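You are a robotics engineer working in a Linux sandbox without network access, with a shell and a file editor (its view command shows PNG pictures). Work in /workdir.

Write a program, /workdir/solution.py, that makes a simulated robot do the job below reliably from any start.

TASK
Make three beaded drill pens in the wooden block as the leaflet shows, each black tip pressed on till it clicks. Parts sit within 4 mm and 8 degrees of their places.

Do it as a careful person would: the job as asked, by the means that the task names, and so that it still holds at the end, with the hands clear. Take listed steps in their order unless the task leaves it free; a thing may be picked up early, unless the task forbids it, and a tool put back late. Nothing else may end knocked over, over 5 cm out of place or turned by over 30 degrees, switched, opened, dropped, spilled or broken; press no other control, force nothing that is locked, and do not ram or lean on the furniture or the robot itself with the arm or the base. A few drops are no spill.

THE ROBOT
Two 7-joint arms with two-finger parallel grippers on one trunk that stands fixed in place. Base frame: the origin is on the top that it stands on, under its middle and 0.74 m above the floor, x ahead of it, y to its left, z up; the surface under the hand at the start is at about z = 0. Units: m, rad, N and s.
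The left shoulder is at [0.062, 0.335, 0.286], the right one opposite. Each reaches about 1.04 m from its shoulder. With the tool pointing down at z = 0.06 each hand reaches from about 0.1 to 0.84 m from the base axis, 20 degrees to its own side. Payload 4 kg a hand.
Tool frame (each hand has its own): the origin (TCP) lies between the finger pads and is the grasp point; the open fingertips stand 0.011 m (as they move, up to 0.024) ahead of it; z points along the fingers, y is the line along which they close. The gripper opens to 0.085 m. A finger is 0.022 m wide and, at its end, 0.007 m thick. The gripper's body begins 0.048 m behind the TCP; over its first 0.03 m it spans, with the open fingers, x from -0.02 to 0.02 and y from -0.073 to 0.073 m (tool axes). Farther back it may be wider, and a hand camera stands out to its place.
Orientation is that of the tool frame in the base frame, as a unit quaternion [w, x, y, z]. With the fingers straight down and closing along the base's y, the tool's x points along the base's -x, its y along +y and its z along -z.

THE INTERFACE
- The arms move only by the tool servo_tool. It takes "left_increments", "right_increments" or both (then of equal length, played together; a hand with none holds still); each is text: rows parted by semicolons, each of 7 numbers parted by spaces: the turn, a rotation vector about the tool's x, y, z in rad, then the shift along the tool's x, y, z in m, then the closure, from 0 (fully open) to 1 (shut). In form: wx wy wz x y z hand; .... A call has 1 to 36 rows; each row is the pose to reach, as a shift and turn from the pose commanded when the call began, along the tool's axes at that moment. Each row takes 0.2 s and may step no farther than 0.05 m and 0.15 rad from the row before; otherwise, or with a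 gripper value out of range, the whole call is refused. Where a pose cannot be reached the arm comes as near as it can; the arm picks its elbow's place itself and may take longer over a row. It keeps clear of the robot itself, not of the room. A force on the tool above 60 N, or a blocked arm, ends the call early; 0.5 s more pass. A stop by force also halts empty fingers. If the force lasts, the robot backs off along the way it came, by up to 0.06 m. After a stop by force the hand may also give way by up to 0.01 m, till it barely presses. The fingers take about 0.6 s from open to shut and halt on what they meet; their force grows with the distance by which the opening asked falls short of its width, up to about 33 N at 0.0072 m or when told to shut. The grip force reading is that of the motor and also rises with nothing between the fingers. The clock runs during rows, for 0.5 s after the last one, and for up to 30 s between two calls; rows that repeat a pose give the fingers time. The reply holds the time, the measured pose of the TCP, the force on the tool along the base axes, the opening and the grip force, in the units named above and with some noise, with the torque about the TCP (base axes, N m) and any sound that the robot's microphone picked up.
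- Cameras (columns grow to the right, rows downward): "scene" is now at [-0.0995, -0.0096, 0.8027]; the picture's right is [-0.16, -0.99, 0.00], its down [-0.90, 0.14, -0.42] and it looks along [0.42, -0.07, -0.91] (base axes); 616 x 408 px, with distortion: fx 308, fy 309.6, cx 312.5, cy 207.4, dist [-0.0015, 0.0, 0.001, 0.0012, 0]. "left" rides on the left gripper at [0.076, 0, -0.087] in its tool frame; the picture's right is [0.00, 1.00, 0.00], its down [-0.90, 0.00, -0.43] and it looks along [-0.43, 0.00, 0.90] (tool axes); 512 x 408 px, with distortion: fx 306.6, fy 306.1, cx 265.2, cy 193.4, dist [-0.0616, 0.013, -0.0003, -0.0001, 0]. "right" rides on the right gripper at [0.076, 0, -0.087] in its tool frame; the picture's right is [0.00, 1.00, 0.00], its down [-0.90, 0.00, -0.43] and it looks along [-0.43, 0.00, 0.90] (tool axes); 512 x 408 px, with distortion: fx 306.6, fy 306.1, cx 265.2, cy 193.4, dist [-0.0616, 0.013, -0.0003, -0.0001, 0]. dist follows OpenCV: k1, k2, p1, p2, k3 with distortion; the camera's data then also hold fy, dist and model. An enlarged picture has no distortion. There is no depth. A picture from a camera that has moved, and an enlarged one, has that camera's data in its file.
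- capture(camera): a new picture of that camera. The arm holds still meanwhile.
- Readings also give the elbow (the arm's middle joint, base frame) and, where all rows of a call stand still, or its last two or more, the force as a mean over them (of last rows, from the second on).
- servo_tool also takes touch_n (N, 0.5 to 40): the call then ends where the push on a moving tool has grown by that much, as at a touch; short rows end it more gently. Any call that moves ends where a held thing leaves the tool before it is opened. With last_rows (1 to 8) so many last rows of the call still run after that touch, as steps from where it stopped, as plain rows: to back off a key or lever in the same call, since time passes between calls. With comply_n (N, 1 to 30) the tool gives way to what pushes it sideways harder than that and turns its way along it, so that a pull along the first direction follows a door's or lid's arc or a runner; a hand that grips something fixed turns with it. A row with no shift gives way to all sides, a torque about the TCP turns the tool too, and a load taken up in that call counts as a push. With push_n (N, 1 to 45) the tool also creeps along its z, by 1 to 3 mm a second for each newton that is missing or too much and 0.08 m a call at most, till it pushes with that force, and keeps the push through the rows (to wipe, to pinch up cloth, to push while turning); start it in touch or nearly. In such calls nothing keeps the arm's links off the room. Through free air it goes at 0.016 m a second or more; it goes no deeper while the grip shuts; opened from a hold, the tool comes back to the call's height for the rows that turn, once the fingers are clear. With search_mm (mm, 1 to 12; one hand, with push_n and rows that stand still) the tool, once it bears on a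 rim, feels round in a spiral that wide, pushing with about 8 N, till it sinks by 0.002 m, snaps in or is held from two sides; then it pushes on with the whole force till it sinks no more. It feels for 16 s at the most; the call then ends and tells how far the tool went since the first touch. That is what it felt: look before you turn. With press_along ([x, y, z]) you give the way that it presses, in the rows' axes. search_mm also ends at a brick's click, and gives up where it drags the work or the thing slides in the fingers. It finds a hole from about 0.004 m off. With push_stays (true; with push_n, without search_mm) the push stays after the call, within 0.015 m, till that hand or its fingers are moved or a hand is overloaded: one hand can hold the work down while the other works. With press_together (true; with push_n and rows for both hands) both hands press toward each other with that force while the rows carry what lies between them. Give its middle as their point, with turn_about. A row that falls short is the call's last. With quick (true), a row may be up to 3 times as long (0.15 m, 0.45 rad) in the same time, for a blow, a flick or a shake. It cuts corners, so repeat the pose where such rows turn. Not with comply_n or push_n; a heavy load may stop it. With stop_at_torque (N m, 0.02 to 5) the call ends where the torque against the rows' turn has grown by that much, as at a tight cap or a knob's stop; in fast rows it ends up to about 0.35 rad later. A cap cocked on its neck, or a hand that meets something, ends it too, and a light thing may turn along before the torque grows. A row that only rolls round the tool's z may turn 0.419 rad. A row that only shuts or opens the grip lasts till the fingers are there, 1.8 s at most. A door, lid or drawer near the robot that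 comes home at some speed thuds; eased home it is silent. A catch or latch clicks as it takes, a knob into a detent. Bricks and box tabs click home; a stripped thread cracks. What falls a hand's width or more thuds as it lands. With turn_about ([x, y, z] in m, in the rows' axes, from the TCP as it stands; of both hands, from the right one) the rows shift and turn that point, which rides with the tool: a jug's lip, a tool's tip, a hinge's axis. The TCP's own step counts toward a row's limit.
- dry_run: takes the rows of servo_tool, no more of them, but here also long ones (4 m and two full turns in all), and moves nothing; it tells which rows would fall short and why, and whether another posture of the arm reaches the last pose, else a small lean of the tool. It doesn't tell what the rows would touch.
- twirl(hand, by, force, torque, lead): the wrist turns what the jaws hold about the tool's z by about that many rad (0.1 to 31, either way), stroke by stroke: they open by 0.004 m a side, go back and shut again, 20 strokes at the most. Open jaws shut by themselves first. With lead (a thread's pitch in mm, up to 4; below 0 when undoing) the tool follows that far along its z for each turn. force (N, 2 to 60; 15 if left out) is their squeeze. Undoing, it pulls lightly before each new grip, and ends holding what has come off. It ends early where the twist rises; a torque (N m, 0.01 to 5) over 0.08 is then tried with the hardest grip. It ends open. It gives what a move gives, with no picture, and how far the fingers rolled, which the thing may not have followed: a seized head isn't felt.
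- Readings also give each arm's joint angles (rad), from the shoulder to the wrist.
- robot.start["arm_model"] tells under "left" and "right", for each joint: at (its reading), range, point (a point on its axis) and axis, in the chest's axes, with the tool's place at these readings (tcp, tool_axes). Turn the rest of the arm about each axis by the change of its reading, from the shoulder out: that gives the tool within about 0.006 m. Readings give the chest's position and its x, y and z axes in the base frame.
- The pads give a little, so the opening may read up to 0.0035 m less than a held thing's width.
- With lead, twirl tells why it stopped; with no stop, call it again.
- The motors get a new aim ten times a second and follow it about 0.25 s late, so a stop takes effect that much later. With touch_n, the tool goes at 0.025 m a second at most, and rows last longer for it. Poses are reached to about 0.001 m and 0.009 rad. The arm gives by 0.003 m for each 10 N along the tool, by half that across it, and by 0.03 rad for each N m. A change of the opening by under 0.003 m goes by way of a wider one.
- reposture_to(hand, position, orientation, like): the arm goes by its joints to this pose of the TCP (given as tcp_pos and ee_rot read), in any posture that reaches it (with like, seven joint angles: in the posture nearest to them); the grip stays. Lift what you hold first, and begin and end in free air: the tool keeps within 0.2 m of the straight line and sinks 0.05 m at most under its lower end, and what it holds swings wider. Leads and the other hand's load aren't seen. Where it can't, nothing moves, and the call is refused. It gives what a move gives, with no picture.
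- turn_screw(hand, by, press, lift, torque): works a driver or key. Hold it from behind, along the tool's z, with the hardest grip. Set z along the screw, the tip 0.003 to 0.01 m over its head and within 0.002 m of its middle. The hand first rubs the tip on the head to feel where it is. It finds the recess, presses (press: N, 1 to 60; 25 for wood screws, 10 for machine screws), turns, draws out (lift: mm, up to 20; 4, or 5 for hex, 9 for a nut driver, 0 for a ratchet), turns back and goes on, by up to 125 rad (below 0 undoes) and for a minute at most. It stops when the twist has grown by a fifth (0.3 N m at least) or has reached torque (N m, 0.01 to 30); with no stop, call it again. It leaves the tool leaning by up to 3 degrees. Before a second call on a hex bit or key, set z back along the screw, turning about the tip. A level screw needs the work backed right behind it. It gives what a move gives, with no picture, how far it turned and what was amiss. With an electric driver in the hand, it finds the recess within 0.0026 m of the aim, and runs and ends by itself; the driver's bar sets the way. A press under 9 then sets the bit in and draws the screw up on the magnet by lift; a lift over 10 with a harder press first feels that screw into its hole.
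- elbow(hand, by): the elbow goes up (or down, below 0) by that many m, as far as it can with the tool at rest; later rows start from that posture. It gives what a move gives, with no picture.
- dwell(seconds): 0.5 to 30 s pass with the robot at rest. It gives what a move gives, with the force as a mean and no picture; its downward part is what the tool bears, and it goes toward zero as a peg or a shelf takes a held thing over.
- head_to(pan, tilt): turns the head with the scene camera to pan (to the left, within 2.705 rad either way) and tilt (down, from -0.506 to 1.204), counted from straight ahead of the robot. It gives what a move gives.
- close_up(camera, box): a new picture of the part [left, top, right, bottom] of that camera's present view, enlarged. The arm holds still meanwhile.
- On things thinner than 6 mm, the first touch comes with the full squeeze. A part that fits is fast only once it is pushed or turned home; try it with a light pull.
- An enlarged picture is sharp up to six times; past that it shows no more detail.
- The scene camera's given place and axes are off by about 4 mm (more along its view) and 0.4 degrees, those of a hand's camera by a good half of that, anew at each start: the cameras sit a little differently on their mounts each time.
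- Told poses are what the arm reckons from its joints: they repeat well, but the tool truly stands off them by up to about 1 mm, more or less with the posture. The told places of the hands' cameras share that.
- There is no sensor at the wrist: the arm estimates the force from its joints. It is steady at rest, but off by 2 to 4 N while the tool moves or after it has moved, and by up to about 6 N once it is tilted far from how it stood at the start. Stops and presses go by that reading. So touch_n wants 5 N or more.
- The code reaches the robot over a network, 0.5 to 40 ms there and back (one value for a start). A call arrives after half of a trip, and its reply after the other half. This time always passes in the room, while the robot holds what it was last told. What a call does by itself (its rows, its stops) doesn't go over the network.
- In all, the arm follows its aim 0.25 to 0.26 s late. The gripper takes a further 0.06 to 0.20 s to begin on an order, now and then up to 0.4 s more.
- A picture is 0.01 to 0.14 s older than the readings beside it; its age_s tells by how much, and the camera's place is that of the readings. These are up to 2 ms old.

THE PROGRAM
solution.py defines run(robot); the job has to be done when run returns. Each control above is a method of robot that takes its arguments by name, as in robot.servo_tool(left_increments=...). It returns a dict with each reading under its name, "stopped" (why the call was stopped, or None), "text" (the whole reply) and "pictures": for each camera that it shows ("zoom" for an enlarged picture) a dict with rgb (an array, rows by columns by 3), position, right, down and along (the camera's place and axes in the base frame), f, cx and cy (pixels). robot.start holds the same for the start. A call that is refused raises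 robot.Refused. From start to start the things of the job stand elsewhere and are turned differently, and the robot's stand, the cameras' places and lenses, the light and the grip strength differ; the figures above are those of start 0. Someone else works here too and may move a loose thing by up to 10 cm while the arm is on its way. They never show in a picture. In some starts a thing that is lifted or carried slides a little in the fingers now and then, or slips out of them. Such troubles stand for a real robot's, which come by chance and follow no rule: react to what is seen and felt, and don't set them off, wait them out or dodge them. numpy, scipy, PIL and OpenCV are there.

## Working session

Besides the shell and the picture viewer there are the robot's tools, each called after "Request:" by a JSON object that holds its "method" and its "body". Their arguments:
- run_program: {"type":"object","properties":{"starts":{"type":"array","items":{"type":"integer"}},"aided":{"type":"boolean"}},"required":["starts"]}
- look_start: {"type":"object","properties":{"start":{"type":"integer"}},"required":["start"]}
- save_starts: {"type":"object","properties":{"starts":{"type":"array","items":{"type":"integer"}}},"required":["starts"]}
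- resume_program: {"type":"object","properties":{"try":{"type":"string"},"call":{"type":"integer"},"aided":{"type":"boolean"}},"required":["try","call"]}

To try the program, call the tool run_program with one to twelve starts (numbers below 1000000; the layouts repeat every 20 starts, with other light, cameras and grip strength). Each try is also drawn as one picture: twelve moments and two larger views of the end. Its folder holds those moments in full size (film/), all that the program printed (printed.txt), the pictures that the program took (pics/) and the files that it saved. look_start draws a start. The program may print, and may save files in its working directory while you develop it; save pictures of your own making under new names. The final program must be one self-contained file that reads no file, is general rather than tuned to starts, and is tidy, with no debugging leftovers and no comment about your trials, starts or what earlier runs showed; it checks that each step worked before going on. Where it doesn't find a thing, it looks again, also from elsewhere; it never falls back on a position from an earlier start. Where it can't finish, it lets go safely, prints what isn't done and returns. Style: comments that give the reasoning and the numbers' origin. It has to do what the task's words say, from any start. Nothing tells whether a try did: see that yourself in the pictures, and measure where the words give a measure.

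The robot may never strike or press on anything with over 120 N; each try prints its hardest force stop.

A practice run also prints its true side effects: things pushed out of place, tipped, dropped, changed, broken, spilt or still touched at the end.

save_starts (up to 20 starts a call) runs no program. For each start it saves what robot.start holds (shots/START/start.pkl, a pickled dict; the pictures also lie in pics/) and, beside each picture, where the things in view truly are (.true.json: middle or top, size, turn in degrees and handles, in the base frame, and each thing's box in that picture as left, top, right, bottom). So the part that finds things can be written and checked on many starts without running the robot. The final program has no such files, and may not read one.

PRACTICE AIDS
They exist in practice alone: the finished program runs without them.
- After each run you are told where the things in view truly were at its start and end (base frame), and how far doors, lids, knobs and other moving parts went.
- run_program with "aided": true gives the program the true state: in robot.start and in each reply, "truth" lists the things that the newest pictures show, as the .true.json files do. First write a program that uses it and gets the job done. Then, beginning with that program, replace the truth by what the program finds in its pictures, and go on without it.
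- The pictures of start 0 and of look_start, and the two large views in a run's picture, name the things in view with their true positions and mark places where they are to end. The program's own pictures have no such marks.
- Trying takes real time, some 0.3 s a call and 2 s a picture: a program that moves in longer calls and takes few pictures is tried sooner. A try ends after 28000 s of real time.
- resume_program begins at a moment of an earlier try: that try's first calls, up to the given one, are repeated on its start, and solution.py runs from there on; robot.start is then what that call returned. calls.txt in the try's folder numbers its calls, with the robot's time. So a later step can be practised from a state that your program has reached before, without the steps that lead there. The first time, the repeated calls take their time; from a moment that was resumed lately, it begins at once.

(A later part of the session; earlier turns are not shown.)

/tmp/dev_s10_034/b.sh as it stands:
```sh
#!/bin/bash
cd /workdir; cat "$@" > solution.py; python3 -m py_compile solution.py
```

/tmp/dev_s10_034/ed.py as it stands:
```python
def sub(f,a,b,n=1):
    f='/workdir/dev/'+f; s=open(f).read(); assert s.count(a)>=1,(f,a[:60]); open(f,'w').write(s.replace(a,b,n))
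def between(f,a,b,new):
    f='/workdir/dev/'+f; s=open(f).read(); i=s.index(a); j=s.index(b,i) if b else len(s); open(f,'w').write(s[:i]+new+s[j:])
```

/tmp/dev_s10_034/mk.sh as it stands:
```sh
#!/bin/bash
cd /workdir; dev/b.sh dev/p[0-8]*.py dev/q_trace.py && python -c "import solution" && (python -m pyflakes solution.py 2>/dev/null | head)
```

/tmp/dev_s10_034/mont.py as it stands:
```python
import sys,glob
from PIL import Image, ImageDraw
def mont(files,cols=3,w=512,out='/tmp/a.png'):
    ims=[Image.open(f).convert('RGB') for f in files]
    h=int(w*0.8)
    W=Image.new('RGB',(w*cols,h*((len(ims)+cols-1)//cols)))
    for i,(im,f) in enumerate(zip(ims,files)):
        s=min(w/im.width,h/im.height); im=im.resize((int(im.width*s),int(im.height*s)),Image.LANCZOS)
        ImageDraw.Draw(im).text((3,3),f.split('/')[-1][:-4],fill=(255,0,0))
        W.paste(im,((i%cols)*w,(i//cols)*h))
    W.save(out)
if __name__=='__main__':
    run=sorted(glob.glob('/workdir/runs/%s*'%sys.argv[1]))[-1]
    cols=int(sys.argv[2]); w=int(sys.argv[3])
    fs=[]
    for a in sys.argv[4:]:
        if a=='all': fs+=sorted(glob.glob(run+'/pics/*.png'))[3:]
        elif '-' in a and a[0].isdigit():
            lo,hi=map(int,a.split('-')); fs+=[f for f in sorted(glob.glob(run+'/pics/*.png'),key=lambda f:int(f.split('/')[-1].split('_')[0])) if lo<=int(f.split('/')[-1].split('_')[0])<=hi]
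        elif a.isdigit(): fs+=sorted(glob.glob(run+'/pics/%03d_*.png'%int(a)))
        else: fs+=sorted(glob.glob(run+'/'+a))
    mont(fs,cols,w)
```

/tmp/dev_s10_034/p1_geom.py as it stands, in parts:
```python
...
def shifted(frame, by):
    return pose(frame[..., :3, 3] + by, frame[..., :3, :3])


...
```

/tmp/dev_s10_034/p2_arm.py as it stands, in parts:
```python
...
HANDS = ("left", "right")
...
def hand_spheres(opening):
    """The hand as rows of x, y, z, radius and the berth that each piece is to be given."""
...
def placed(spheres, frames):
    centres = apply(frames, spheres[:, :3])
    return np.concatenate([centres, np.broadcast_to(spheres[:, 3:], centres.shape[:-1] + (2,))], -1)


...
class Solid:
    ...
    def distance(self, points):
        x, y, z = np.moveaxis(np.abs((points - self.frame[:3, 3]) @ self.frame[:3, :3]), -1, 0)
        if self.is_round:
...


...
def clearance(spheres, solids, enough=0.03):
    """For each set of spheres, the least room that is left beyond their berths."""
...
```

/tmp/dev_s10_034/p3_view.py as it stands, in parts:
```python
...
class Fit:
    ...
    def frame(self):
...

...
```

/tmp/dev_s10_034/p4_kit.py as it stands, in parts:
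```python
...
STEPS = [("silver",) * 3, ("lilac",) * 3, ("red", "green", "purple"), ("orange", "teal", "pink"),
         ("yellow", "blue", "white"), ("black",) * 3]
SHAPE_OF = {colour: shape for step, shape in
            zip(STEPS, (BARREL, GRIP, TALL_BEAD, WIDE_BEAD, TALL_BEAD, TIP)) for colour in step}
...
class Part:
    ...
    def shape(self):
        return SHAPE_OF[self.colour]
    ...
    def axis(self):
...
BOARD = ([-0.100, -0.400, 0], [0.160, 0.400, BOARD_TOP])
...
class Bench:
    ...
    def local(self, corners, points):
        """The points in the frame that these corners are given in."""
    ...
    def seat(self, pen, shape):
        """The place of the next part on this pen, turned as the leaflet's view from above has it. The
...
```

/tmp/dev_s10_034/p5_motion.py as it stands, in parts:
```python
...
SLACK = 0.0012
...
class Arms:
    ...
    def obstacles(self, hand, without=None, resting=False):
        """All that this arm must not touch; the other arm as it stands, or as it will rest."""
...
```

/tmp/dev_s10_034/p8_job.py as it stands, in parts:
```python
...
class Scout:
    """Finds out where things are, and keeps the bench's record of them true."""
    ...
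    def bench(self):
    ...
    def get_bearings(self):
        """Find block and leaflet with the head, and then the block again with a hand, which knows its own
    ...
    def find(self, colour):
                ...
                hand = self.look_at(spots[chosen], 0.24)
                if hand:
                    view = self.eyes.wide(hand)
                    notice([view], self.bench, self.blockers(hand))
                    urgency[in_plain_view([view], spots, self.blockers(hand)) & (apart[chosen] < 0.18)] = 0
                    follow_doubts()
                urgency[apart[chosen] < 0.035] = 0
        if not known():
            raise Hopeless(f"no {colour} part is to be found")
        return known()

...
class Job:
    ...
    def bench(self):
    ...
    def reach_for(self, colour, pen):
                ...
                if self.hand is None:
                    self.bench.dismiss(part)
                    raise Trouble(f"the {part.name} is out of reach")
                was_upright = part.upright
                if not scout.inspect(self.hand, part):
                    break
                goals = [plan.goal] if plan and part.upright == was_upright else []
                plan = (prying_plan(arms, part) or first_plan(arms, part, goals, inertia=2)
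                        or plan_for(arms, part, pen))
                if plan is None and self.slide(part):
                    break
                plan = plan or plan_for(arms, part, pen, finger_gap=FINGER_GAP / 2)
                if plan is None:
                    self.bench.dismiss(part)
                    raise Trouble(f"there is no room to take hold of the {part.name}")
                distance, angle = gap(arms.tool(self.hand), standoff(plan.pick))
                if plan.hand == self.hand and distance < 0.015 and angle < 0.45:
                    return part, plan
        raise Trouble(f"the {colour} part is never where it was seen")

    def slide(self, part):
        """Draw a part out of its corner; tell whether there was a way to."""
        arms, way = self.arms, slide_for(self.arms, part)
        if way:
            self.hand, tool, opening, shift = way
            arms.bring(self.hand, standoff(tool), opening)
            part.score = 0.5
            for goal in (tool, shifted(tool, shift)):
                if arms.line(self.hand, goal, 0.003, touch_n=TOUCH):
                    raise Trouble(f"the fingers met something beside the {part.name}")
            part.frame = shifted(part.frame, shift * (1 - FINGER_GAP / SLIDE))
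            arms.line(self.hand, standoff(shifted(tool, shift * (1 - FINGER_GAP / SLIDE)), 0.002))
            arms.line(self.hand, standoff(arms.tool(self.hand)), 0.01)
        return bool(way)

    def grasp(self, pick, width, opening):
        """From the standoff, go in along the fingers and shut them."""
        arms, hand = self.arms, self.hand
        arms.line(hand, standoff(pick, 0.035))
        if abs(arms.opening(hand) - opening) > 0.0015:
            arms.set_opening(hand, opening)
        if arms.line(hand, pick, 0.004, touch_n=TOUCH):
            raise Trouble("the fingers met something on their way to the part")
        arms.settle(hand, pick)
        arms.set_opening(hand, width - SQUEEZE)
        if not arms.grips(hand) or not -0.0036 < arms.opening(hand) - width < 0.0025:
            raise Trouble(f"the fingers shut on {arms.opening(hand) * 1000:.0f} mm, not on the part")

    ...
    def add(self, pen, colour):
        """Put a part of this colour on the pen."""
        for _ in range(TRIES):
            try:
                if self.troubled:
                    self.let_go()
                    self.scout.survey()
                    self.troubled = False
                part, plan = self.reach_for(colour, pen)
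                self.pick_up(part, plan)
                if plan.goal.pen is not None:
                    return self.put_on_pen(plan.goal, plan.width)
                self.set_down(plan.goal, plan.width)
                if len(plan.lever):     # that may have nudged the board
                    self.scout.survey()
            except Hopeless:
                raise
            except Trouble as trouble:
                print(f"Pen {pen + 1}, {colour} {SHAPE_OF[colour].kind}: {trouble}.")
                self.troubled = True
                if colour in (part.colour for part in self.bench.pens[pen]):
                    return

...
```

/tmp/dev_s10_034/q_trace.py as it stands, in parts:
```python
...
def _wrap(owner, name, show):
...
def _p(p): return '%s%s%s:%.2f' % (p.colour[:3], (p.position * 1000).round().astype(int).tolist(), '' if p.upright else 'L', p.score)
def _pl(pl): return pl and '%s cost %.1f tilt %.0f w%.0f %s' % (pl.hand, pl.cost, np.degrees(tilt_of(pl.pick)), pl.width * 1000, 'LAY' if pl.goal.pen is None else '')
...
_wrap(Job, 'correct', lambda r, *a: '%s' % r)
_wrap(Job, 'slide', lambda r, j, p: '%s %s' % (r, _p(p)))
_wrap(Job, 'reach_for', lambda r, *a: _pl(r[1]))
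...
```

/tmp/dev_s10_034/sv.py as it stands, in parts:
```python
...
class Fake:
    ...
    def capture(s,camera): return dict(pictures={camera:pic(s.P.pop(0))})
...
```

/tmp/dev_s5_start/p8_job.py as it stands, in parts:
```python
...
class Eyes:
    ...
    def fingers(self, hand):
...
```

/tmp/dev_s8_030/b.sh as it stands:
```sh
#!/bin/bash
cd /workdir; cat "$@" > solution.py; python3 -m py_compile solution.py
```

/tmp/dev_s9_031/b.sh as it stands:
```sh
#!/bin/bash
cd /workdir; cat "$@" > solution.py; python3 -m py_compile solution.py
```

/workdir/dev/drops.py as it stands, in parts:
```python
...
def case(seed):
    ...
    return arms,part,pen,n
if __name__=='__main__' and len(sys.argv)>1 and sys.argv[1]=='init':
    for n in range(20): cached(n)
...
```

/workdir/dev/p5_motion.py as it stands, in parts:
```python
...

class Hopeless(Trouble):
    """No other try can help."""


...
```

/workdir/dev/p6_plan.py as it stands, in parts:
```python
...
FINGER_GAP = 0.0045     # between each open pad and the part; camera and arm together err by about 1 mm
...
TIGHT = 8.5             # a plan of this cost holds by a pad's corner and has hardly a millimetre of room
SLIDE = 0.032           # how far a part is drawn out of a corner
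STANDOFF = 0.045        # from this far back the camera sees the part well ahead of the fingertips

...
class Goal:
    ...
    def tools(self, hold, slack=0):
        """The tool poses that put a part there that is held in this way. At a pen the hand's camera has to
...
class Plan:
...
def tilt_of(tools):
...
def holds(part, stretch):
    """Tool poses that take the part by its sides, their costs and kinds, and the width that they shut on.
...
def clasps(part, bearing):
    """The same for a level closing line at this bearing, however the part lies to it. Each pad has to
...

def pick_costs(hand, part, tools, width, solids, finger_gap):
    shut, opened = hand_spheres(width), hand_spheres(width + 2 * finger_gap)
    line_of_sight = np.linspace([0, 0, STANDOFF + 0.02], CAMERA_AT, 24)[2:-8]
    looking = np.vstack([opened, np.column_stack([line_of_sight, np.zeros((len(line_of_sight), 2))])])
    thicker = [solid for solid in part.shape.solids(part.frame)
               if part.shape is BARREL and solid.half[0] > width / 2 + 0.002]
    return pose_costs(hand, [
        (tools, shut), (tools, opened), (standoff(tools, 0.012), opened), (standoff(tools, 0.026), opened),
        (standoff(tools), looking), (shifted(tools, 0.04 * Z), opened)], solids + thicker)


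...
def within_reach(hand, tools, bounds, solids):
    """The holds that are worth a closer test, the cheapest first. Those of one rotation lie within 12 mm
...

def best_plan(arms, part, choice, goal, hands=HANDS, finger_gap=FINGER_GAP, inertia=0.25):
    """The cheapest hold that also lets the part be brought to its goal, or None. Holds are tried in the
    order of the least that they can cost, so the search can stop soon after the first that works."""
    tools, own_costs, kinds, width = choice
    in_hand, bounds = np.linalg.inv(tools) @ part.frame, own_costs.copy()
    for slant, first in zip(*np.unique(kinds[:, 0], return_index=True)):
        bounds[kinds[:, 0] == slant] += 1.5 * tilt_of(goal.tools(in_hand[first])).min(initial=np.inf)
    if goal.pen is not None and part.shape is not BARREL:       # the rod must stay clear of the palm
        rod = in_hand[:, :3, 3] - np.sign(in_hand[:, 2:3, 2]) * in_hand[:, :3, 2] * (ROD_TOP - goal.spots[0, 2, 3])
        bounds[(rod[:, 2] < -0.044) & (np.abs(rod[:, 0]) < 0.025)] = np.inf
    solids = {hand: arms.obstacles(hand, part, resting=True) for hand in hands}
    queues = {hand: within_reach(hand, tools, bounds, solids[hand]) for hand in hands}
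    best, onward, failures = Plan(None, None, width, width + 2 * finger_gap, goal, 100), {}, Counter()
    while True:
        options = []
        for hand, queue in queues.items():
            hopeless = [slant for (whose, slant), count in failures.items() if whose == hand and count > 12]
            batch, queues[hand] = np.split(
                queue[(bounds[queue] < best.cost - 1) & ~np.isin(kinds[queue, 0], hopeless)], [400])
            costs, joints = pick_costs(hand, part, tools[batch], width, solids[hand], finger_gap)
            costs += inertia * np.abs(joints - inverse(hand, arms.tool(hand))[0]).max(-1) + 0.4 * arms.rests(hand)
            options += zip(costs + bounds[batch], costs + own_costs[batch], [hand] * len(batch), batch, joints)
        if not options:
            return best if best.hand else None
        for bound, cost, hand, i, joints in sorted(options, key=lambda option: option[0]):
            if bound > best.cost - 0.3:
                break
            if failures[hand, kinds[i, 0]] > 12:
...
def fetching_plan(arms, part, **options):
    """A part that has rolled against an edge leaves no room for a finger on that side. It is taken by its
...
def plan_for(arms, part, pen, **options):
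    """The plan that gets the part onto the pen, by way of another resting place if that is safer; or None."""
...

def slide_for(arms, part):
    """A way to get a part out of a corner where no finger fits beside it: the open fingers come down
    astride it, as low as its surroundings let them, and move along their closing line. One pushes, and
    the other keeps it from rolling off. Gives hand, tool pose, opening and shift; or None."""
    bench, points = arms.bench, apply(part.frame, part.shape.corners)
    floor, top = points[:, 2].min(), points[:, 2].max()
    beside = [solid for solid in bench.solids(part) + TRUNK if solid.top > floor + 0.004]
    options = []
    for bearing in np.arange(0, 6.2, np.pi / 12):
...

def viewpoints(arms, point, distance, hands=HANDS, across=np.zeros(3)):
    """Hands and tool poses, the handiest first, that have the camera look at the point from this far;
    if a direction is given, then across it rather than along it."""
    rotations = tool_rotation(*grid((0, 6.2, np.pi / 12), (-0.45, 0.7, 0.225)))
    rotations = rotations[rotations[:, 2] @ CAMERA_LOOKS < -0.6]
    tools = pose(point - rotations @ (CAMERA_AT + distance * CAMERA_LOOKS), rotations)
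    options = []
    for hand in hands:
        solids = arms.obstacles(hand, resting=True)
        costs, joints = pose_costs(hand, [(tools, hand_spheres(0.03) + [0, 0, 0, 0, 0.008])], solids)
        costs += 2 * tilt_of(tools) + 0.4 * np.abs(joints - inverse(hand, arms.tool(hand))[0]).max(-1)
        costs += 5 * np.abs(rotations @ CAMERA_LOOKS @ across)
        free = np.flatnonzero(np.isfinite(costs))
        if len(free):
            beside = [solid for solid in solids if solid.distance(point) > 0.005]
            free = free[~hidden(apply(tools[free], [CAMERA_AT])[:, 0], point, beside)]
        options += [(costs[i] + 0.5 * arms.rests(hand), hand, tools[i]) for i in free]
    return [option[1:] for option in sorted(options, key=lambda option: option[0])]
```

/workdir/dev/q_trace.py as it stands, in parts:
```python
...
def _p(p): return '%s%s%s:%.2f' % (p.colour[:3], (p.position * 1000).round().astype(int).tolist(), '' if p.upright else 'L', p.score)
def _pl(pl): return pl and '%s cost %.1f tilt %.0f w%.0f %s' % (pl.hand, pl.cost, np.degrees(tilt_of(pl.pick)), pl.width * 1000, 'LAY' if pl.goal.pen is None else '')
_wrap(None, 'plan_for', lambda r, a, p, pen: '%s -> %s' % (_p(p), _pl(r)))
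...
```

```bash
cd /workdir && cat > /tmp/v5.py <<'E'
exec(open('/workdir/dev/drops.py').read().replace("__name__=='__main__'","0"))
for seed in map(int,sys.argv[1:]):
    arms,part,pen,n=case(seed); b=arms.bench
    for skew in (0,0.4,-0.4):
      t,c,k,w=clasps(part,np.arctan2(part.axis[1],part.axis[0])+skew) if not part.upright else holds(part,part.shape.stretches[0])
      for hand in HANDS[1:]:
        solids=arms.obstacles(hand,part,resting=True); q=within_reach(hand,t,c,solids); sp=hand_spheres(w+0.009)
        room=np.minimum(clearance(placed(sp,t[q]),solids),clearance(placed(hand_spheres(w),t[q]),solids))
        for i in np.argsort(-room)[:2]:
            P=placed(sp,t[q[i]]); d=np.array([s.distance(P[:,:3])-P[:,3]-P[:,4] for s in solids]); o=np.argsort(d.ravel())[:3]
            print(seed,skew,hand,'room %.1f'%(room[i]*1000),'tilt %.0f'%np.degrees(tilt_of(t[q[i]])),'x',t[q[i]][:3,0].round(2),[(int(j//len(sp)),(sp[j%len(sp)][:4]*1000).round().tolist(),round(d.ravel()[j]*1000,1)) for j in o])
      if part.upright: break
print([(i,(s.frame[:3,3]*1000).round().tolist()) for i,s in enumerate(solids[:16])])
E
OMP_NUM_THREADS=1 timeout 480 python /tmp/v5.py 14 31 98 87 59
```

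```text
14 0 right room -0.2 tilt 17 x [ 0.96 -0.02 -0.3 ] [(13, [-8.0, 20.0, 20.0, 4.0], np.float64(-0.1)), (6, [8.0, 20.0, 20.0, 4.0], np.float64(0.6)), (6, [8.0, -20.0, 20.0, 4.0], np.float64(0.6))]
14 0 right room -0.6 tilt 17 x [ 0.96 -0.02 -0.3 ] [(6, [8.0, 20.0, 20.0, 4.0], np.float64(0.0)), (6, [8.0, -20.0, 20.0, 4.0], np.float64(0.0)), (6, [3.0, -20.0, 20.0, 4.0], np.float64(1.5))]
14 0.4 right room -3.3 tilt 17 x [ 0.89  0.36 -0.3 ] [(13, [-5.0, -23.0, 10.0, 7.0], np.float64(-3.3)), (13, [-8.0, -20.0, 20.0, 4.0], np.float64(-2.9)), (13, [-7.0, -37.0, -26.0, 14.0], np.float64(-2.0))]
14 0.4 right room -3.5 tilt 26 x [ 0.84  0.34 -0.43] [(6, [8.0, -20.0, 20.0, 4.0], np.float64(-2.9)), (6, [8.0, 20.0, 20.0, 4.0], np.float64(-2.9)), (13, [-8.0, -20.0, 20.0, 4.0], np.float64(-2.7))]
14 -0.4 right room -4.7 tilt 52 x [-0.57  0.25  0.78] [(13, [8.0, -20.0, 20.0, 4.0], np.float64(-4.7)), (13, [5.0, -23.0, 10.0, 7.0], np.float64(-4.4)), (13, [3.0, -20.0, 20.0, 4.0], np.float64(-4.3))]
14 -0.4 right room -5.4 tilt 43 x [-0.67  0.3   0.68] [(13, [5.0, -23.0, 10.0, 7.0], np.float64(-5.4)), (6, [-8.0, -20.0, 20.0, 4.0], np.float64(-4.7)), (13, [8.0, -20.0, 15.0, 4.0], np.float64(-4.7))]
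31 0 right room -3.5 tilt 26 x [ 0.81 -0.4  -0.43] [(6, [8.0, -20.0, 20.0, 4.0], np.float64(-2.9)), (6, [8.0, 20.0, 20.0, 4.0], np.float64(-2.9)), (13, [-8.0, 20.0, 20.0, 4.0], np.float64(-2.3))]
31 0 right room -3.9 tilt 17 x [ 0.86 -0.42 -0.3 ] [(13, [-7.0, 36.0, -26.0, 14.0], np.float64(-3.9)), (13, [-5.0, 23.0, 10.0, 7.0], np.float64(-3.3)), (13, [-8.0, 20.0, 20.0, 4.0], np.float64(-2.6))]
31 0.4 right room -0.1 tilt 17 x [ 0.95 -0.05 -0.3 ] [(6, [8.0, 21.0, 20.0, 4.0], np.float64(0.7)), (6, [8.0, -21.0, 20.0, 4.0], np.float64(0.7)), (13, [-8.0, 21.0, 20.0, 4.0], np.float64(1.0))]
31 0.4 right room -0.6 tilt 17 x [ 0.95 -0.05 -0.3 ] [(6, [8.0, 21.0, 20.0, 4.0], np.float64(0.1)), (6, [8.0, -21.0, 20.0, 4.0], np.float64(0.1)), (6, [3.0, -21.0, 20.0, 4.0], np.float64(1.6))]
31 -0.4 right room -10.9 tilt 26 x [ 0.59 -0.68 -0.43] [(13, [7.0, 37.0, -26.0, 14.0], np.float64(-10.5)), (54, [-7.0, 57.0, -75.0, 14.0], np.float64(-9.8)), (13, [-5.0, 24.0, -6.0, 7.0], np.float64(-9.0))]
31 -0.4 right room -10.9 tilt 26 x [-0.59  0.68  0.43] [(13, [-7.0, -37.0, -26.0, 14.0], np.float64(-10.5)), (54, [7.0, -57.0, -75.0, 14.0], np.float64(-9.8)), (13, [5.0, -24.0, -6.0, 7.0], np.float64(-9.0))]
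98 0 right room -1.1 tilt 0 x [-0.99  0.11  0.  ] [(13, [-7.0, -31.0, -25.0, 14.0], np.float64(-1.1)), (44, [-7.0, -57.0, -75.0, 14.0], np.float64(-1.0)), (13, [7.0, -31.0, -25.0, 14.0], np.float64(-0.5))]
98 0 right room -1.1 tilt 0 x [ 0.99 -0.11 -0.  ] [(13, [7.0, 31.0, -25.0, 14.0], np.float64(-1.1)), (44, [7.0, 57.0, -75.0, 14.0], np.float64(-1.0)), (13, [-7.0, 31.0, -25.0, 14.0], np.float64(-0.5))]
87 0 right room -1.5 tilt 15 x [-0.73  0.63 -0.26] [(16, [-5.0, 20.0, 11.0, 7.0], np.float64(-1.5)), (20, [-5.0, 20.0, 11.0, 7.0], np.float64(-1.1)), (13, [-7.0, -33.0, -25.0, 14.0], np.float64(-1.1))]
87 0 right room -1.5 tilt 15 x [ 0.73 -0.63  0.26] [(16, [5.0, -20.0, 11.0, 7.0], np.float64(-1.5)), (20, [5.0, -20.0, 11.0, 7.0], np.float64(-1.1)), (13, [7.0, 33.0, -25.0, 14.0], np.float64(-1.1))]
59 0 right room -0.3 tilt 0 x [-0.38  0.93 -0.  ] [(58, [7.0, 33.0, -25.0, 14.0], np.float64(0.1)), (62, [0.0, 0.0, -100.0, 41.0], np.float64(0.3)), (57, [7.0, 33.0, -25.0, 14.0], np.float64(1.1))]
59 0 right room -0.3 tilt 0 x [ 0.38 -0.93  0.  ] [(58, [-7.0, -33.0, -25.0, 14.0], np.float64(0.1)), (62, [0.0, 0.0, -100.0, 41.0], np.float64(0.3)), (57, [-7.0, -33.0, -25.0, 14.0], np.float64(1.1))]
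[(0, [60.0, 330.0, 165.0]), (1, [60.0, -330.0, 165.0]), (2, [0.0, 0.0, 22.0]), (3, [-13.0, 0.0, 75.0]), (4, [-60.0, 0.0, 425.0]), (5, [-120.0, 0.0, 810.0]), (6, [296.0, 144.0, 4.0]), (7, [414.0, 711.0, 31.0]), (8, [266.0, 394.0, -100.0]), (9, [266.0, -641.0, 1000.0]), (10, [986.0, 394.0, 1000.0]), (11, [266.0, 1319.0, 1000.0]), (12, [426.0, 979.0, 55.0]), (13, [254.0, 144.0, 29.0]), (14, [586.0, 120.0, 116.0]), (15, [232.0, 364.0, 19.0])]
```

```bash
cd /workdir && grep -h -B2 "slide True" runs/030_start63/trace.txt runs/031_start51/trace.txt runs/031_start93/trace.txt runs/034_start103/trace.txt | cut -c1-160; grep -h "slide False" runs/03[01]*/trace.txt | cut -c1-100; cat dev/tp.sh; cat dev/tp.py 2>/dev/null | head -40
```

```text
 945.6 plan_for bla[200, -366, 7]L:1.00 -> None [10s cpu]
 958.3 joint_route left 4 
 979.5 slide True bla[173, -359, 7]L:0.50 
--
 779.5 inspect True bla[199, -366, 7]L:1.00 slope 0 [5s cpu]
 779.5 plan_for bla[199, -366, 7]L:1.00 -> None [9s cpu]
 812.7 slide True bla[172, -359, 7]L:0.50 
 158.2 slide False sil[281, 289, 16]L:1.00 
 389.2 slide False lil[315, 94, 66]:1.00 
 435.8 slide False lil[316, 95, 66]:1.00 
 479.7 slide False lil[314, 95, 66]:1.00 
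 529.4 slide False lil[315, 95, 66]:1.00 
 563.2 slide False lil[316, 96, 66]:1.00 
 611.5 slide False lil[314, 95, 66]:1.00 
 660.1 slide False lil[315, 95, 66]:1.00 
(OMP_NUM_THREADS=1 timeout 500 python /workdir/dev/tplan.py 0 1 2 3 4 5 6 7 8 9 > /tmp/o1 2>&1 &  OMP_NUM_THREADS=1 timeout 500 python /workdir/dev/tplan.py 10 11 12 13 14 15 16 17 18 19 > /tmp/o2 2>&1; wait); cat /tmp/o1 /tmp/o2
```

```bash
cd /workdir && cat > /tmp/e2.py <<'E'
exec(open('/workdir/dev/ed.py').read())
s=open('/workdir/dev/p6_plan.py').read()
a=s.index('def slide_for('); b=s.index('def viewpoints(')
s=s[:a]+'''def cramped_plan(arms, part, pen):
    """What is left to try where there is no plan: another hold, or less room round the fingers."""
    return (fetching_plan(arms, part) or plan_for(arms, part, pen, slack=SLACK)
            or fetching_plan(arms, part, slack=SLACK))


'''+s[b:]
s=s.replace("SLIDE = 0.032           # how far a part is drawn out of a corner\n","")
open('/workdir/dev/p6_plan.py','w').write(s)
sub('p6_plan.py','''def pick_costs(hand, part, tools, width, solids, finger_gap):
    shut, opened = hand_spheres(width), hand_spheres(width + 2 * finger_gap)
''','''def pick_costs(hand, part, tools, width, opening, solids, slack):
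    shut, opened = hand_spheres(width), hand_spheres(opening)
''')
sub('p6_plan.py','''(shifted(tools, 0.04 * Z), opened)], solids + thicker)''','''(shifted(tools, 0.04 * Z), opened)], solids + thicker, slack)''')
sub('p6_plan.py','hands=HANDS, finger_gap=FINGER_GAP, inertia=0.25):','hands=HANDS, slack=0, inertia=0.25):')
sub('p6_plan.py','''    best, onward, failures = Plan(None, None, width, width + 2 * finger_gap, goal, 100), {}, Counter()
''','''    best = Plan(None, None, width, width + 2 * (FINGER_GAP - 2 * slack), goal, 100)
    onward, failures = {}, Counter()
''')
sub('p6_plan.py','pick_costs(hand, part, tools[batch], width, solids[hand], finger_gap)','pick_costs(hand, part, tools[batch], width, best.opening, solids[hand], slack)')
sub('p8_job.py','''                        or plan_for(arms, part, pen))
                if plan is None and self.slide(part):
                    break
                plan = plan or plan_for(arms, part, pen, finger_gap=FINGER_GAP / 2)
''','''                        or plan_for(arms, part, pen) or cramped_plan(arms, part, pen))
''')
s=open('/workdir/dev/p8_job.py').read()
a=s.index('    def slide(self, part):'); b=s.index('    def grasp(self')
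open('/workdir/dev/p8_job.py','w').write(s[:a]+s[b:])
sub('p8_job.py','raise Hopeless(f"no {colour} part is to be found")','raise Missing(f"no {colour} part is to be found")')
sub('p8_job.py','''                if colour in (part.colour for part in self.bench.pens[pen]):
                    return''','''                if isinstance(trouble, Missing) or colour in (part.colour for part in self.bench.pens[pen]):
                    return''')
sub('p5_motion.py','''class Hopeless(Trouble):
    """No other try can help."""
''','''class Missing(Trouble):
    """A part is nowhere to be found. The other pens can still be made."""


class Hopeless(Trouble):
    """No other try can help."""
''')
sub('q_trace.py',"_wrap(Job, 'slide', lambda r, j, p: '%s %s' % (r, _p(p)))","_wrap(None, 'cramped_plan', lambda r, a, p, pen: '%s -> %s' % (_p(p), _pl(r)))")
E
python /tmp/e2.py; grep -n "slide\|SLIDE\|finger_gap" dev/p*.py dev/tplan.py dev/sum.py
cat > /tmp/v3.py <<'E'
exec(open('/workdir/dev/drops.py').read().replace("__name__=='__main__'","0"))
for seed in map(int,sys.argv[1:]):
    arms,part,pen,n=case(seed); t=time.time()
    pl=cramped_plan(arms,part,pen)
    out=pl and '%s %.1f w %.1f open %.1f skew %.0f tilt %.0f'%(pl.hand,pl.cost,pl.width*1000,pl.opening*1000,np.degrees(np.arccos(min(1,abs(pl.pick[:3,1]@part.axis)))),np.degrees(tilt_of(pl.pick)))
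    print(seed,n,part.colour,(arms.bench.local(BOARD,part.position)*1000).round(),part.axis.round(2),out,'%.0fs'%(time.time()-t),flush=True)
E
OMP_NUM_THREADS=1 timeout 480 python /tmp/v3.py 14 31 98 87 59 7 16
sed -i 's/    t,c,k=holds.*/    pl=cramped_plan(arms,part,pen); print(pl and (pl.hand,pl.cost,pl.width,pl.pick)); continue/' /tmp/v1.py; OMP_NUM_THREADS=1 timeout 200 python /tmp/v1.py; grep -n "TROUBLE" runs/034_start102/trace.txt | head -5;  grep -n "TROUBLE" runs/034_start106/trace.txt | head -3; cat dev/mk.sh; ls dev
```

```text
dev/p8_job.py:256:        it square to their faces, but it can slide and swing between them."""
dev/tplan.py:15:                        t2=time.time(); w=slide_for(arms,p)
dev/tplan.py:16:                        if w: out.append(f'SLIDE {c} {w[0]} z{w[1][2,3]*1000:.0f} t{np.degrees(tilt_of(w[1])):.0f} {(w[3]*1000).round()} {t1:.0f}+{time.time()-t2:.0f}s'); p.frame=shifted(p.frame,w[3]*0.86); continue
14 3 black [36. 72. 16.] [0.02 1.   0.  ] left 5.8 w 23.0 open 27.2 skew 0 tilt 17 9s
31 10 black [38. 60. 16.] [-0.44 -0.9   0.  ] right 6.6 w 24.9 open 29.1 skew 11 tilt 17 9s
98 6 black [-21. 144.  21.] [0. 0. 1.] right 5.9 w 13.5 open 17.7 skew 90 tilt 0 0s
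87 12 orange [-14. 135.  16.] [-0.  0.  1.] right 7.7 w 17.6 open 21.8 skew 90 tilt 15 0s
59 15 pink [-13. -49.  56.] [0. 0. 1.] right 5.4 w 17.6 open 21.8 skew 90 tilt 0 1s
7 18 white [-211.  -71.    8.] [-0.31  0.95  0.  ] None 16s
16 10 pink [38. 37. 18.] [-0.03  1.    0.  ] right 2.9 w 13.0 open 22.0 skew 0 tilt 9 0s
dict_keys(['n', 'who', 'png', 'cam', 'shape', 'guess', 'frame', 'score', 'hand', 'tool', 'opening', 'hold', 'load', 'bench', 'pens', 'truth'])
034_start106 bench [ 0.265  0.145 -0.   ] leaflet [0.456 0.106 0.   ] [[0.85, 0.05, 0.53], [-0.04, 1.0, -0.03], [-0.53, 0.0, 0.85]] part [0.436 0.018 0.009] [ 0.071 -0.708  0.703] local [ 0.171 -0.127  0.01 ]
 extent [0.427 0.008 0.   ] [0.444 0.027 0.018]
('left', np.float64(4.300245427826833), np.float64(0.01837751550972743), array([[-0.821, -0.1  ,  0.562,  0.431],
       [-0.082,  0.995,  0.056,  0.017],
       [-0.565,  0.   , -0.825,  0.031],
       [ 0.   ,  0.   ,  0.   ,  1.   ]]))
dict_keys(['n', 'who', 'png', 'cam', 'shape', 'guess', 'frame', 'score', 'hand', 'tool', 'opening', 'hold', 'load', 'bench', 'pens', 'truth'])
034_start102 bench [ 0.267  0.147 -0.   ] leaflet [0.459 0.066 0.   ] [[0.85, 0.01, 0.53], [-0.01, 1.0, -0.01], [-0.53, -0.0, 0.85]] part [0.439 0.038 0.007] [-0.073 -0.997  0.008] local [ 0.171 -0.109  0.007]
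 extent [0.432 0.027 0.   ] [0.446 0.05  0.014]
('right', np.float64(3.190083231115178), np.float64(0.023065850895937386), array([[-0.997,  0.073, -0.   ,  0.443],
       [ 0.073,  0.997,  0.   ,  0.038],
       [ 0.   ,  0.   , -1.   ,  0.027],
       [ 0.   ,  0.   ,  0.   ,  1.   ]]))
214: 670.7 !! TROUBLE in carry - the left arm didn't arrive: stopped in row 14 (left hand): the held thing left the tool; the commanded pose is now the measured one (call 539)
250: 784.6 !! TROUBLE in pick_up - lifting the black tip: stopped in row 4 (left hand): the held thing left the tool; the commanded pose is now the measured one (call 634)
297: 905.9 !! TROUBLE in reach_for - there is no room to take hold of the black tip (call 728)
322: 988.7 !! TROUBLE in reach_for - there is no room to take hold of the black tip (call 762)
336:1031.5 !! TROUBLE in reach_for - there is no room to take hold of the black tip (call 785)
128: 473.1 !! TROUBLE in carry - the left arm didn't arrive: stopped (left hand): the held thing left the tool; the commanded pose is now the measured one (call 350)
145: 516.4 !! TROUBLE in reach_for - there is no room to take hold of the red bead (call 374)
162: 589.1 !! TROUBLE in reach_for - there is no room to take hold of the red bead (call 398)
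#!/bin/bash
cd /workdir; dev/b.sh dev/p[0-8]*.py dev/q_trace.py && python -c "import solution" && (python -m pyflakes solution.py 2>/dev/null | head)
b.sh
ba.pkl
cal.pkl
dl.py
drops.py
e1.py
e2.py
e3.py
e4.py
e5.py
e6.py
e7.py
ed.py
last.py
lg.py
mk.sh
mont.py
odd.pkl
off.py
p0_head.py
p1_geom.py
p2_arm.py
p3_view.py
p4_kit.py
p4b_fingers.py
p5_motion.py
p6_plan.py
p7_find.py
p8_job.py
peek.py
q_trace.py
sum.py
sv.py
tp.sh
tplan.py
why.py
x_pull.py
x_tip.py
xlib.py
```

```bash
cd /workdir && ls -t runs | head -20; ls -lt /tmp/*.py | head -12; grep -l "pens" /tmp/*.py dev/x*.py dev/last.py | head -20; cat dev/last.py | head -40; sed -n '290,297p' runs/034_start102/trace.txt | cut -c1-200
```

```text
034_start102
034_start106
034_start112
034_start103
034_start118
034_start113
034_start119
034_start115
034_start104
034_start51
034_start116
034_start101
033_start95
032_start56
031_start51
031_start93
031_start59
031_start56
031_start95
031_start82
-rw-r--r-- 1 agent agent   1361 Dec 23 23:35 /tmp/v1.py
-rw-r--r-- 1 agent agent    534 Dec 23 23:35 /tmp/v3.py
-rw-r--r-- 1 agent agent   2850 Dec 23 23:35 /tmp/e2.py
-rw-r--r-- 1 agent agent   1078 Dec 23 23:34 /tmp/v5.py
-rw-r--r-- 1 agent agent    968 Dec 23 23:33 /tmp/v4.py
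-rw-r--r-- 1 agent agent   4022 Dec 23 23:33 /tmp/e1.py
-rw-r--r-- 1 agent agent    497 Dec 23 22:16 /tmp/v2.py
-rw-r--r-- 1 agent agent    585 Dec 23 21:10 /tmp/u9.py
-rw-r--r-- 1 agent agent   1197 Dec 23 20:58 /tmp/u8.py
-rw-r--r-- 1 agent agent 123417 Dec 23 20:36 /tmp/solution_031.py
-rw-r--r-- 1 agent agent    356 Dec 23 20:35 /tmp/u7.py
-rw-r--r-- 1 agent agent    756 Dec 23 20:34 /tmp/u6.py
/tmp/e2.py
/tmp/e5.py
/tmp/pol.py
/tmp/sol_016.py
/tmp/sol_keep.py
/tmp/solution_031.py
/tmp/t4.py
/tmp/t6.py
/tmp/t7.py
/tmp/tj2.py
/tmp/u5.py
/tmp/u8.py
/tmp/v1.py
import sys,glob; sys.path.insert(0,'/workdir/dev')
from mont import mont
run=sorted(glob.glob('/workdir/runs/*_start*'))[-1]
fs=sorted(glob.glob(run+'/pics/*.png'),key=lambda f:int(f.split('/')[-1].split('_')[0]))
mont([f for f in fs if not f.split('/')[-1].startswith('000')][-int(sys.argv[1]):],int(sys.argv[2]),int(sys.argv[3]))
 905.9    fit#95 inspect tip n=48 score 0.48 mm [ 1.  -0.6 -0.1] deg [-38.4   0.9  23.4]
 905.9    fit#96 inspect tip n=16 score 0.53 mm [-0.   0.  -0.4] deg [-2.9 -1.3  3.5]
 905.9    fit#97 inspect tip n=48 score 0.73 mm [ 0.9 -0.7 -0.3] deg [ -4.7   0.  -21.9]
 905.9 inspect True bla[435, 21, 7]L:1.00 slope 1 [3s cpu]
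 905.9 plan_for bla[435, 21, 7]L:1.00 -> None [9s cpu]
 905.9 slide False bla[435, 21, 7]L:1.00 
 905.9 plan_for bla[435, 21, 7]L:1.00 -> None [8s cpu]
 905.9 !! TROUBLE in reach_for - there is no room to take hold of the black tip (call 728)
```

```bash
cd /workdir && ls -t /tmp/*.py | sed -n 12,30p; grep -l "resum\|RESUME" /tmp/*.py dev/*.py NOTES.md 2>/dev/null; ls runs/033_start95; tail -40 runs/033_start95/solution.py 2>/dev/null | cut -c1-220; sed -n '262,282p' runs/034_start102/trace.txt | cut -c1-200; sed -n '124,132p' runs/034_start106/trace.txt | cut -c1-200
```

```text
/tmp/u6.py
/tmp/u5.py
/tmp/u4.py
/tmp/u3.py
/tmp/u2.py
/tmp/u1.py
/tmp/t9.py
/tmp/t8.py
/tmp/t7.py
/tmp/t6.py
/tmp/t5.py
/tmp/t4.py
/tmp/t2.py
/tmp/t3.py
/tmp/t1.py
/tmp/tj2.py
/tmp/tj.py
/tmp/e7.py
/tmp/t.py
calls.txt
film
film.png
pics
printed.txt
solution.py
import numpy as np
from scipy.spatial.transform import Rotation
def run(robot):
    s=robot.start
    hand=min(('left','right'),key=lambda h:s[h+'_tcp_pos'][2])
    def show(r,tag): print(tag,r['clock'],np.round(np.array(r[hand+'_tcp_pos'])*1000,1),r[hand+'_wrist_force'],r[hand+'_gripper_width'],[l for l in r['text'].split('\n') if not l.startswith(('left_','right_','c','head'))
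    show(s,'start')
    w,x,y,z=s[hand+'_ee_rot']; R=Rotation.from_quat([x,y,z,w]).as_matrix()
    c=1-0.010/0.085
    r=robot.servo_tool(**{hand+'_increments':';'.join(['0 0 0 0 0 0 %.4f'%c]*3)},push_n=8,search_mm=3,press_along=(-R[2]).tolist())
    show(r,'search')
    robot.capture(camera=hand)
 837.4    fit#85 measure_hold tip n=1 score 0.71 mm [ 0.4 -1.7 -0.9] deg [0.7 0.2 0.9]
 837.4    fit#86 measure_pen other n=1 score 0.65 mm [-2.1 -1.4 -0. ] deg [-0.1  0.2 -0. ]
 843.0 lower short 4.0 
 845.9    call 684 servo_tool r {} stop: None z 159.8 F [-1.1 -2.9  4.7] w 13.7 heard: snap
 845.9 press True F [-1.1 -2.9  4.7] z 159.8 
 849.4    fit#87 look_on_pen tip n=1 score 0.80 mm [ 0.3 -0.3  1. ] deg [-0.2 -0.1 -1.4]
 849.4 look_on_pen rise 1.0 yaw 1.4 
 849.4 add ===== pen 0 black True (call 688) [15s cpu]
 849.4 plan_for bla[173, -270, 12]:0.49 -> left cost 3.9 tilt 15 w14  [2s cpu]
 866.4    fit#88 inspect tip n=8 score 0.64 mm [ 1.4 -0.8  0. ] deg [ 0.  -0.   4.3]
 866.4 inspect True bla[174, -270, 12]:1.00 
 866.4 reach_for left cost 2.9 tilt 15 w14  [4s cpu]
 874.7 grasp w 13.7 N 19 
 881.6 carry tilt 15 
 881.6    fit#89 measure_hold tip n=1 score 0.74 mm [ 0.7 -0.  -1. ] deg [ 0.1 -0.5  2.7]
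 881.6    fit#90 measure_pen other n=1 score 0.64 mm [-0.4 -0.4 -0. ] deg [-0.2  0.1 -0. ]
 887.2    call 715 servo_tool l {'touch_n': 8} stop: None z 164.1 F [1.2 0.4 5.8] w 13.7
 887.2 lower short 2.9 
 889.3    call 718 servo_tool l {} stop: None z 161.0 F [0.4 0.8 6.1] w 13.7 heard: snap
 889.3 press True F [0.4 0.8 6.1] z 161.0 
 892.9    fit#91 look_on_pen tip n=1 score 0.78 mm [ 0.2 -0.9  0.5] deg [ 0.2 -0.1  0. ]
 460.0 grasp w 16.1 N 21 
 463.5 joint_route left 8 
 472.4    call 349 reposture_to l {} stop: None z 172.4 F [-0.9  0.5  1.6] w 7.7 heard: thud
 473.1    call 350 reposture_to l {} stop: stopped (left hand): the held thing left the tool; the commanded pose is now the measured one z 172.2 F [-0.8 -0.4  1. ] w 7.7
 473.1 !! TROUBLE in carry - the left arm didn't arrive: stopped (left hand): the held thing left the tool; the commanded pose is now the measured one (call 350)
 480.8    fit#39 survey block n=1 score 0.81 mm [ 0.  0. -0.] deg [0. 0. 0.]
 480.8    fit#40 survey board n=2 score 0.76 mm [ 0. -0. -0.] deg [-0. -0. -0.]
 480.8 notice bla[408,-133,21]:0.59 bla[83,-236,12]:0.55 bla[208,-128,21]:0.54 yel[107,134,8]:0.49 pin[354,246,15]:0.48 ora[229,-45,15]:0.45 pur[269,-114,16]:0.45 whi[360,187,16]:0.43 gre[385,-236,16]
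 480.8 plan_for red[434, 16, 8]L:0.40 -> None [22s cpu]
```

```bash
cd /workdir && cat > dev/x_resume.py <<'E'

# ---- development harness: take up a run in its middle ----
_DONE = __DONE__
def _fill(b):
    b.pens = [[], [], []]
    for k in range(_DONE):
        c = STEPS[k // 3][k % 3]; b.pens[k % 3].append(Part(c, b.seat(k % 3, SHAPE_OF[c])))
_bal, _sur = Scout.balance, Scout.survey
def _bal2(self, c): _fill(self.bench); return _bal(self, c)
def _sur2(self, calibrate=False):
    if calibrate: _fill(self.bench)
    return _sur(self, calibrate)
Scout.balance, Scout.survey = _bal2, _sur2
_run2 = run
class _Proxy:
    def __init__(self, robot):
        self._r = robot; pics = {}
        for c in ('scene', 'left', 'right'): r = robot.capture(camera=c); pics[c] = r['pictures'][c]
        self.start = dict(robot.dwell(seconds=0.5), pictures=pics)
    def __getattr__(self, k): return getattr(self._r, k)
def _stop(self):
    self.scout.get_bearings(); self.add(_DONE % 3, STEPS[_DONE // 3][_DONE % 3])
Job.make_pens = _stop
def run(robot): _run2(_Proxy(robot))
E
sed 's/__DONE__/6/' dev/x_resume.py > /tmp/xr.py; dev/b.sh dev/p[0-8]*.py dev/q_trace.py /tmp/xr.py; python -c "import solution"; sed -n '345,356p' runs/034_start106/calls.txt | cut -c1-120; sed -n '718,730p' runs/034_start102/calls.txt | cut -c1-100
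```

```text
345 466.8 s reposture_to
346 468.8 s reposture_to
347 469.9 s reposture_to
348 471.0 s reposture_to
349 472.4 s reposture_to
350 473.1 s reposture_to
351 474.1 s servo_tool
352 475.6 s servo_tool
353 476.3 s servo_tool
354 476.3 s dry_run
355 480.8 s servo_tool
356 480.8 s capture
718 889.3 s servo_tool
719 890.7 s servo_tool
720 892.2 s servo_tool
721 892.9 s servo_tool
722 892.9 s close_up
723 902.0 s dry_run
724 903.8 s servo_tool
725 904.5 s servo_tool
726 905.2 s servo_tool
727 905.9 s servo_tool
728 905.9 s close_up
729 926.8 s servo_tool
730 928.3 s servo_tool
```

Request:
{"method": "resume_program", "body": {"try": "034_start106", "call": 355}}

```text
start 106: the program ran to its end; ended at 636 s after 107 calls; force stops 0; side effects: none; picture: runs/035_start106/film.png
truly, at the start (base frame, m): silver pen barrel middle [0.236, 0.425, 0.034], turned 90.0 degrees; lilac pen grip middle [0.397, 0.372, 0.026], turned 121.0 degrees; red bead middle [0.258, -0.265, 0.008], turned 80.0 degrees; orange bead middle [0.23, -0.045, 0.016], turned 91.0 degrees; yellow bead middle [0.108, 0.134, 0.008], turned 102.0 degrees; silver pen barrel middle [0.236, 0.365, 0.034], turned 90.0 degrees; lilac pen grip middle [0.386, 0.315, 0.026], turned -56.0 degrees; green bead middle [0.386, -0.235, 0.017], turned 99.0 degrees; teal bead middle [0.398, -0.057, 0.016], turned -40.0 degrees; blue bead middle [0.153, -0.07, 0.008], turned 118.0 degrees; silver pen barrel middle [0.236, 0.305, 0.034], turned 90.0 degrees; purple bead middle [0.27, -0.114, 0.017], turned -34.0 degrees; pink bead middle [0.355, 0.246, 0.016], turned 47.0 degrees; white bead middle [0.36, 0.187, 0.017], turned 141.0 degrees; black placer tip middle [0.408, -0.133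, 0.021], turned 116.0 degrees; black placer tip middle [0.085, -0.235, 0.012], turned 112.0 degrees
truly, at the end (base frame, m): silver pen barrel middle [0.265, 0.08, 0.078], turned 36.0 degrees; lilac pen grip middle [0.264, 0.145, 0.069], turned 164.0 degrees; red bead middle [0.265, 0.21, 0.095], turned 146.0 degrees; orange bead middle [0.23, -0.045, 0.016], turned 91.0 degrees; yellow bead middle [0.108, 0.134, 0.008], turned 102.0 degrees; silver pen barrel middle [0.265, 0.145, 0.078], turned 54.0 degrees; lilac pen grip middle [0.265, 0.21, 0.069], turned -28.0 degrees; green bead middle [0.386, -0.235, 0.017], turned 99.0 degrees; teal bead middle [0.398, -0.057, 0.016], turned -40.0 degrees; blue bead middle [0.153, -0.07, 0.008], turned 118.0 degrees; silver pen barrel middle [0.265, 0.21, 0.078], turned 52.0 degrees; lilac pen grip middle [0.266, 0.08, 0.069], turned 140.0 degrees; purple bead middle [0.27, -0.114, 0.017], turned -34.0 degrees; pink bead middle [0.355, 0.246, 0.016], turned 47.0 degrees; white bead middle [0.36, 0.187, 0.017], turned 141.0 degrees; black placer tip middle [0.408, -0.133, 0.021], turned 116.0 degrees
Not done: pen 1 from the left lacks its orange bead, yellow bead, black tip
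Not done: pen 2 from the left lacks its green bead, teal bead, blue bead, black tip
Not done: pen 3 from the left lacks its purple bead, pink bead, white bead, black tip
```

```bash
cd /workdir && sed -n '1,200p' runs/035_start106/trace.txt | grep -v "fit#" | cut -c1-150 | tail -28; sed 's/__DONE__/17/' dev/x_resume.py > /tmp/xr.py; dev/b.sh dev/p[0-8]*.py dev/q_trace.py /tmp/xr.py; python -c "import solution"; grep "fit#" runs/035_start106/trace.txt | tail -12 | cut -c1-120
```

```text
 481.9 camera_correction 0.11 [ -0.7 -18.4  -3.6] 
 485.6 camera_correction 0.72 [-1.1  1.5 -1.6] 
 485.6 camera_correction 0.14 [ -1.2 -18.8   5.7] 
 487.9 camera_correction 0.79 [1.2 0.7 1.4] 
 494.0 look_at right [252.9 153.   49. ] 
 498.4 notice bla[409,-133,21]:0.63 bla[85,-236,12]:0.56 bla[210,-128,21]:0.55 yel[108,134,7]:0.49 ora[231,-45,15]:0.48 pin[355,247,15]:0.46 pur[270,-
 498.4 plan_for red[429, 17, 17]L:0.41 -> right cost 6.7 tilt 35 w16  [3s cpu]
 526.0 inspect True red[435, 18, 9]L:1.00 slope 45 
 526.0 plan_for red[435, 18, 9]L:1.00 -> None [20s cpu]
 526.0 cramped_plan red[435, 18, 9]L:1.00 -> right cost 2.6 tilt 9 w18 LAY 
 553.8 inspect True red[435, 18, 9]L:1.00 slope 45 
 553.8 plan_for red[435, 18, 9]L:1.00 -> None [20s cpu]
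 553.8 cramped_plan red[435, 18, 9]L:1.00 -> right cost 2.0 tilt 9 w18 LAY 
 553.8 reach_for right cost 2.0 tilt 9 w18 LAY [48s cpu]
 583.5 grasp w 17.8 N 28 
 588.5 carry tilt 3 
 593.9 lower short 1.8 
 597.1 plan_for red[356, 5, 18]L:0.50 -> right cost 2.6 tilt 4 w16  
 602.4 inspect True red[349, 7, 18]L:1.00 slope 44 
 607.6 inspect True red[348, 6, 18]L:1.00 slope 45 
 607.6 reach_for right cost 2.4 tilt 5 w16  [3s cpu]
 614.7 grasp w 16.1 N 19 
 621.0 carry tilt 45 
 629.5 lower short 5.1 
 632.6 look_on_pen rise 0.5 yaw 4.3 
 632.6 add ===== pen 0 red True (call 101) [52s cpu]
 636.4 END real 341
 602.4    fit#23 inspect tall n=2 score 0.32 mm [-7.   1.8  0. ] deg [ 0. -0. -3.]
 602.4    fit#24 inspect tall n=7 score 0.36 mm [-0.  -1.9  6.9] deg [0.7 0.8 0. ]
 602.4    fit#25 inspect tall n=3 score 0.41 mm [-0.4  0.4  0.4] deg [-6.2  0.7  0. ]
 602.4    fit#26 inspect tall n=12 score 0.77 mm [-3.   4.7  4.4] deg [14.9 10.4  5.7]
 607.6    fit#27 inspect tall n=2 score 0.33 mm [-0.7 -0.7 -0. ] deg [0.  0.  5.4]
 607.6    fit#28 inspect tall n=7 score 0.37 mm [ 0.5 -0.8  0.2] deg [-2.9 -0.1  0. ]
 607.6    fit#29 inspect tall n=3 score 0.42 mm [ 0.4  0.2 -0.1] deg [-2.3 -2.3 -0. ]
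 607.6    fit#30 inspect tall n=12 score 0.74 mm [0.4 0.1 1.1] deg [ -8.4  10.5 -11.7]
 607.6    fit#31 inspect tall n=3 score 0.77 mm [-0.5  0.2 -0.1] deg [ -1.8  -2.  -12. ]
 621.0    fit#32 measure_hold tall n=1 score 0.63 mm [-0.5  0.4  0.7] deg [-0.4  0.  -3.5]
 621.0    fit#33 measure_pen other n=1 score 0.78 mm [-1.6 -0.3  0.1] deg [-0.1  0.2 -0. ]
 632.6    fit#34 look_on_pen tall n=1 score 0.74 mm [ 0.1 -0.2  0.5] deg [-0.   0.1 -4.3]
```

Request:
{"method": "resume_program", "body": {"try": "034_start102", "call": 727}}

```text
start 102: the program ran to its end; ended at 1114 s after 163 calls; force stops 0; side effects: none; picture: runs/036_start102/film.png
truly, at the start (base frame, m): silver pen barrel middle [0.236, 0.424, 0.034], turned 90.0 degrees; lilac pen grip middle [0.387, 0.416, 0.026], turned -131.0 degrees; red bead middle [0.383, 0.078, 0.017], turned -165.0 degrees; orange bead middle [0.33, 0.043, 0.016], turned -107.0 degrees; yellow bead middle [0.227, -0.105, 0.017], turned -46.0 degrees; silver pen barrel middle [0.237, 0.364, 0.034], turned 90.0 degrees; lilac pen grip middle [0.368, 0.296, 0.026], turned -59.0 degrees; green bead middle [0.402, 0.027, 0.017], turned 16.0 degrees; teal bead middle [0.409, -0.215, 0.016], turned 97.0 degrees; blue bead middle [0.14, -0.118, 0.008], turned -138.0 degrees; silver pen barrel middle [0.237, 0.304, 0.034], turned 90.0 degrees; lilac pen grip middle [0.328, 0.403, 0.026], turned -90.0 degrees; purple bead middle [0.371, 0.191, 0.017], turned 49.0 degrees; pink bead middle [0.127, 0.271, 0.007], turned 111.0 degrees; white bead middle [0.15, 0.057, 0.008], turned 45.0 degrees; black placer tip middle [0.175, -0.27, 0.012], turned -36.0 degrees
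truly, at the end (base frame, m): lilac pen grip middle [0.268, 0.081, 0.069], turned -111.0 degrees; lilac pen grip middle [0.267, 0.147, 0.069], turned -87.0 degrees; lilac pen grip middle [0.266, 0.212, 0.069], turned -108.0 degrees; purple bead middle [0.268, 0.082, 0.095], turned 32.0 degrees; pink bead middle [0.268, 0.082, 0.109], turned 88.0 degrees; white bead middle [0.268, 0.082, 0.123], turned 30.0 degrees; black placer tip middle [0.267, 0.147, 0.142], turned -89.0 degrees; black placer tip middle [0.267, 0.212, 0.143], turned -91.0 degrees; black placer tip middle [0.268, 0.081, 0.143], turned 90.0 degrees; pink t-shirt middle [0.264, 0.685, 0.036], its own corners (two of the hem, then the upper outer ends) [[0.257, 0.749, 0.005], [0.244, 0.717, 0.006], [0.283, 0.607, 0.005], [0.232, 0.763, 0.006]], the middle of its top edge [0.296, 0.744, 0.037], 20% lying open; white washing basket middle [0.365, 0.69, 0.03], turned -90.0 degrees; yellow t-shirt middle [0.508, 0.685, 0.036], its own corners (two of the hem, then the upper outer ends) [[0.501, 0.749, 0.005], [0.488, 0.717, 0.006], [0.527, 0.607, 0.005], [0.476, 0.763, 0.006]], the middle of its top edge [0.54, 0.744, 0.037], 20% lying open
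```

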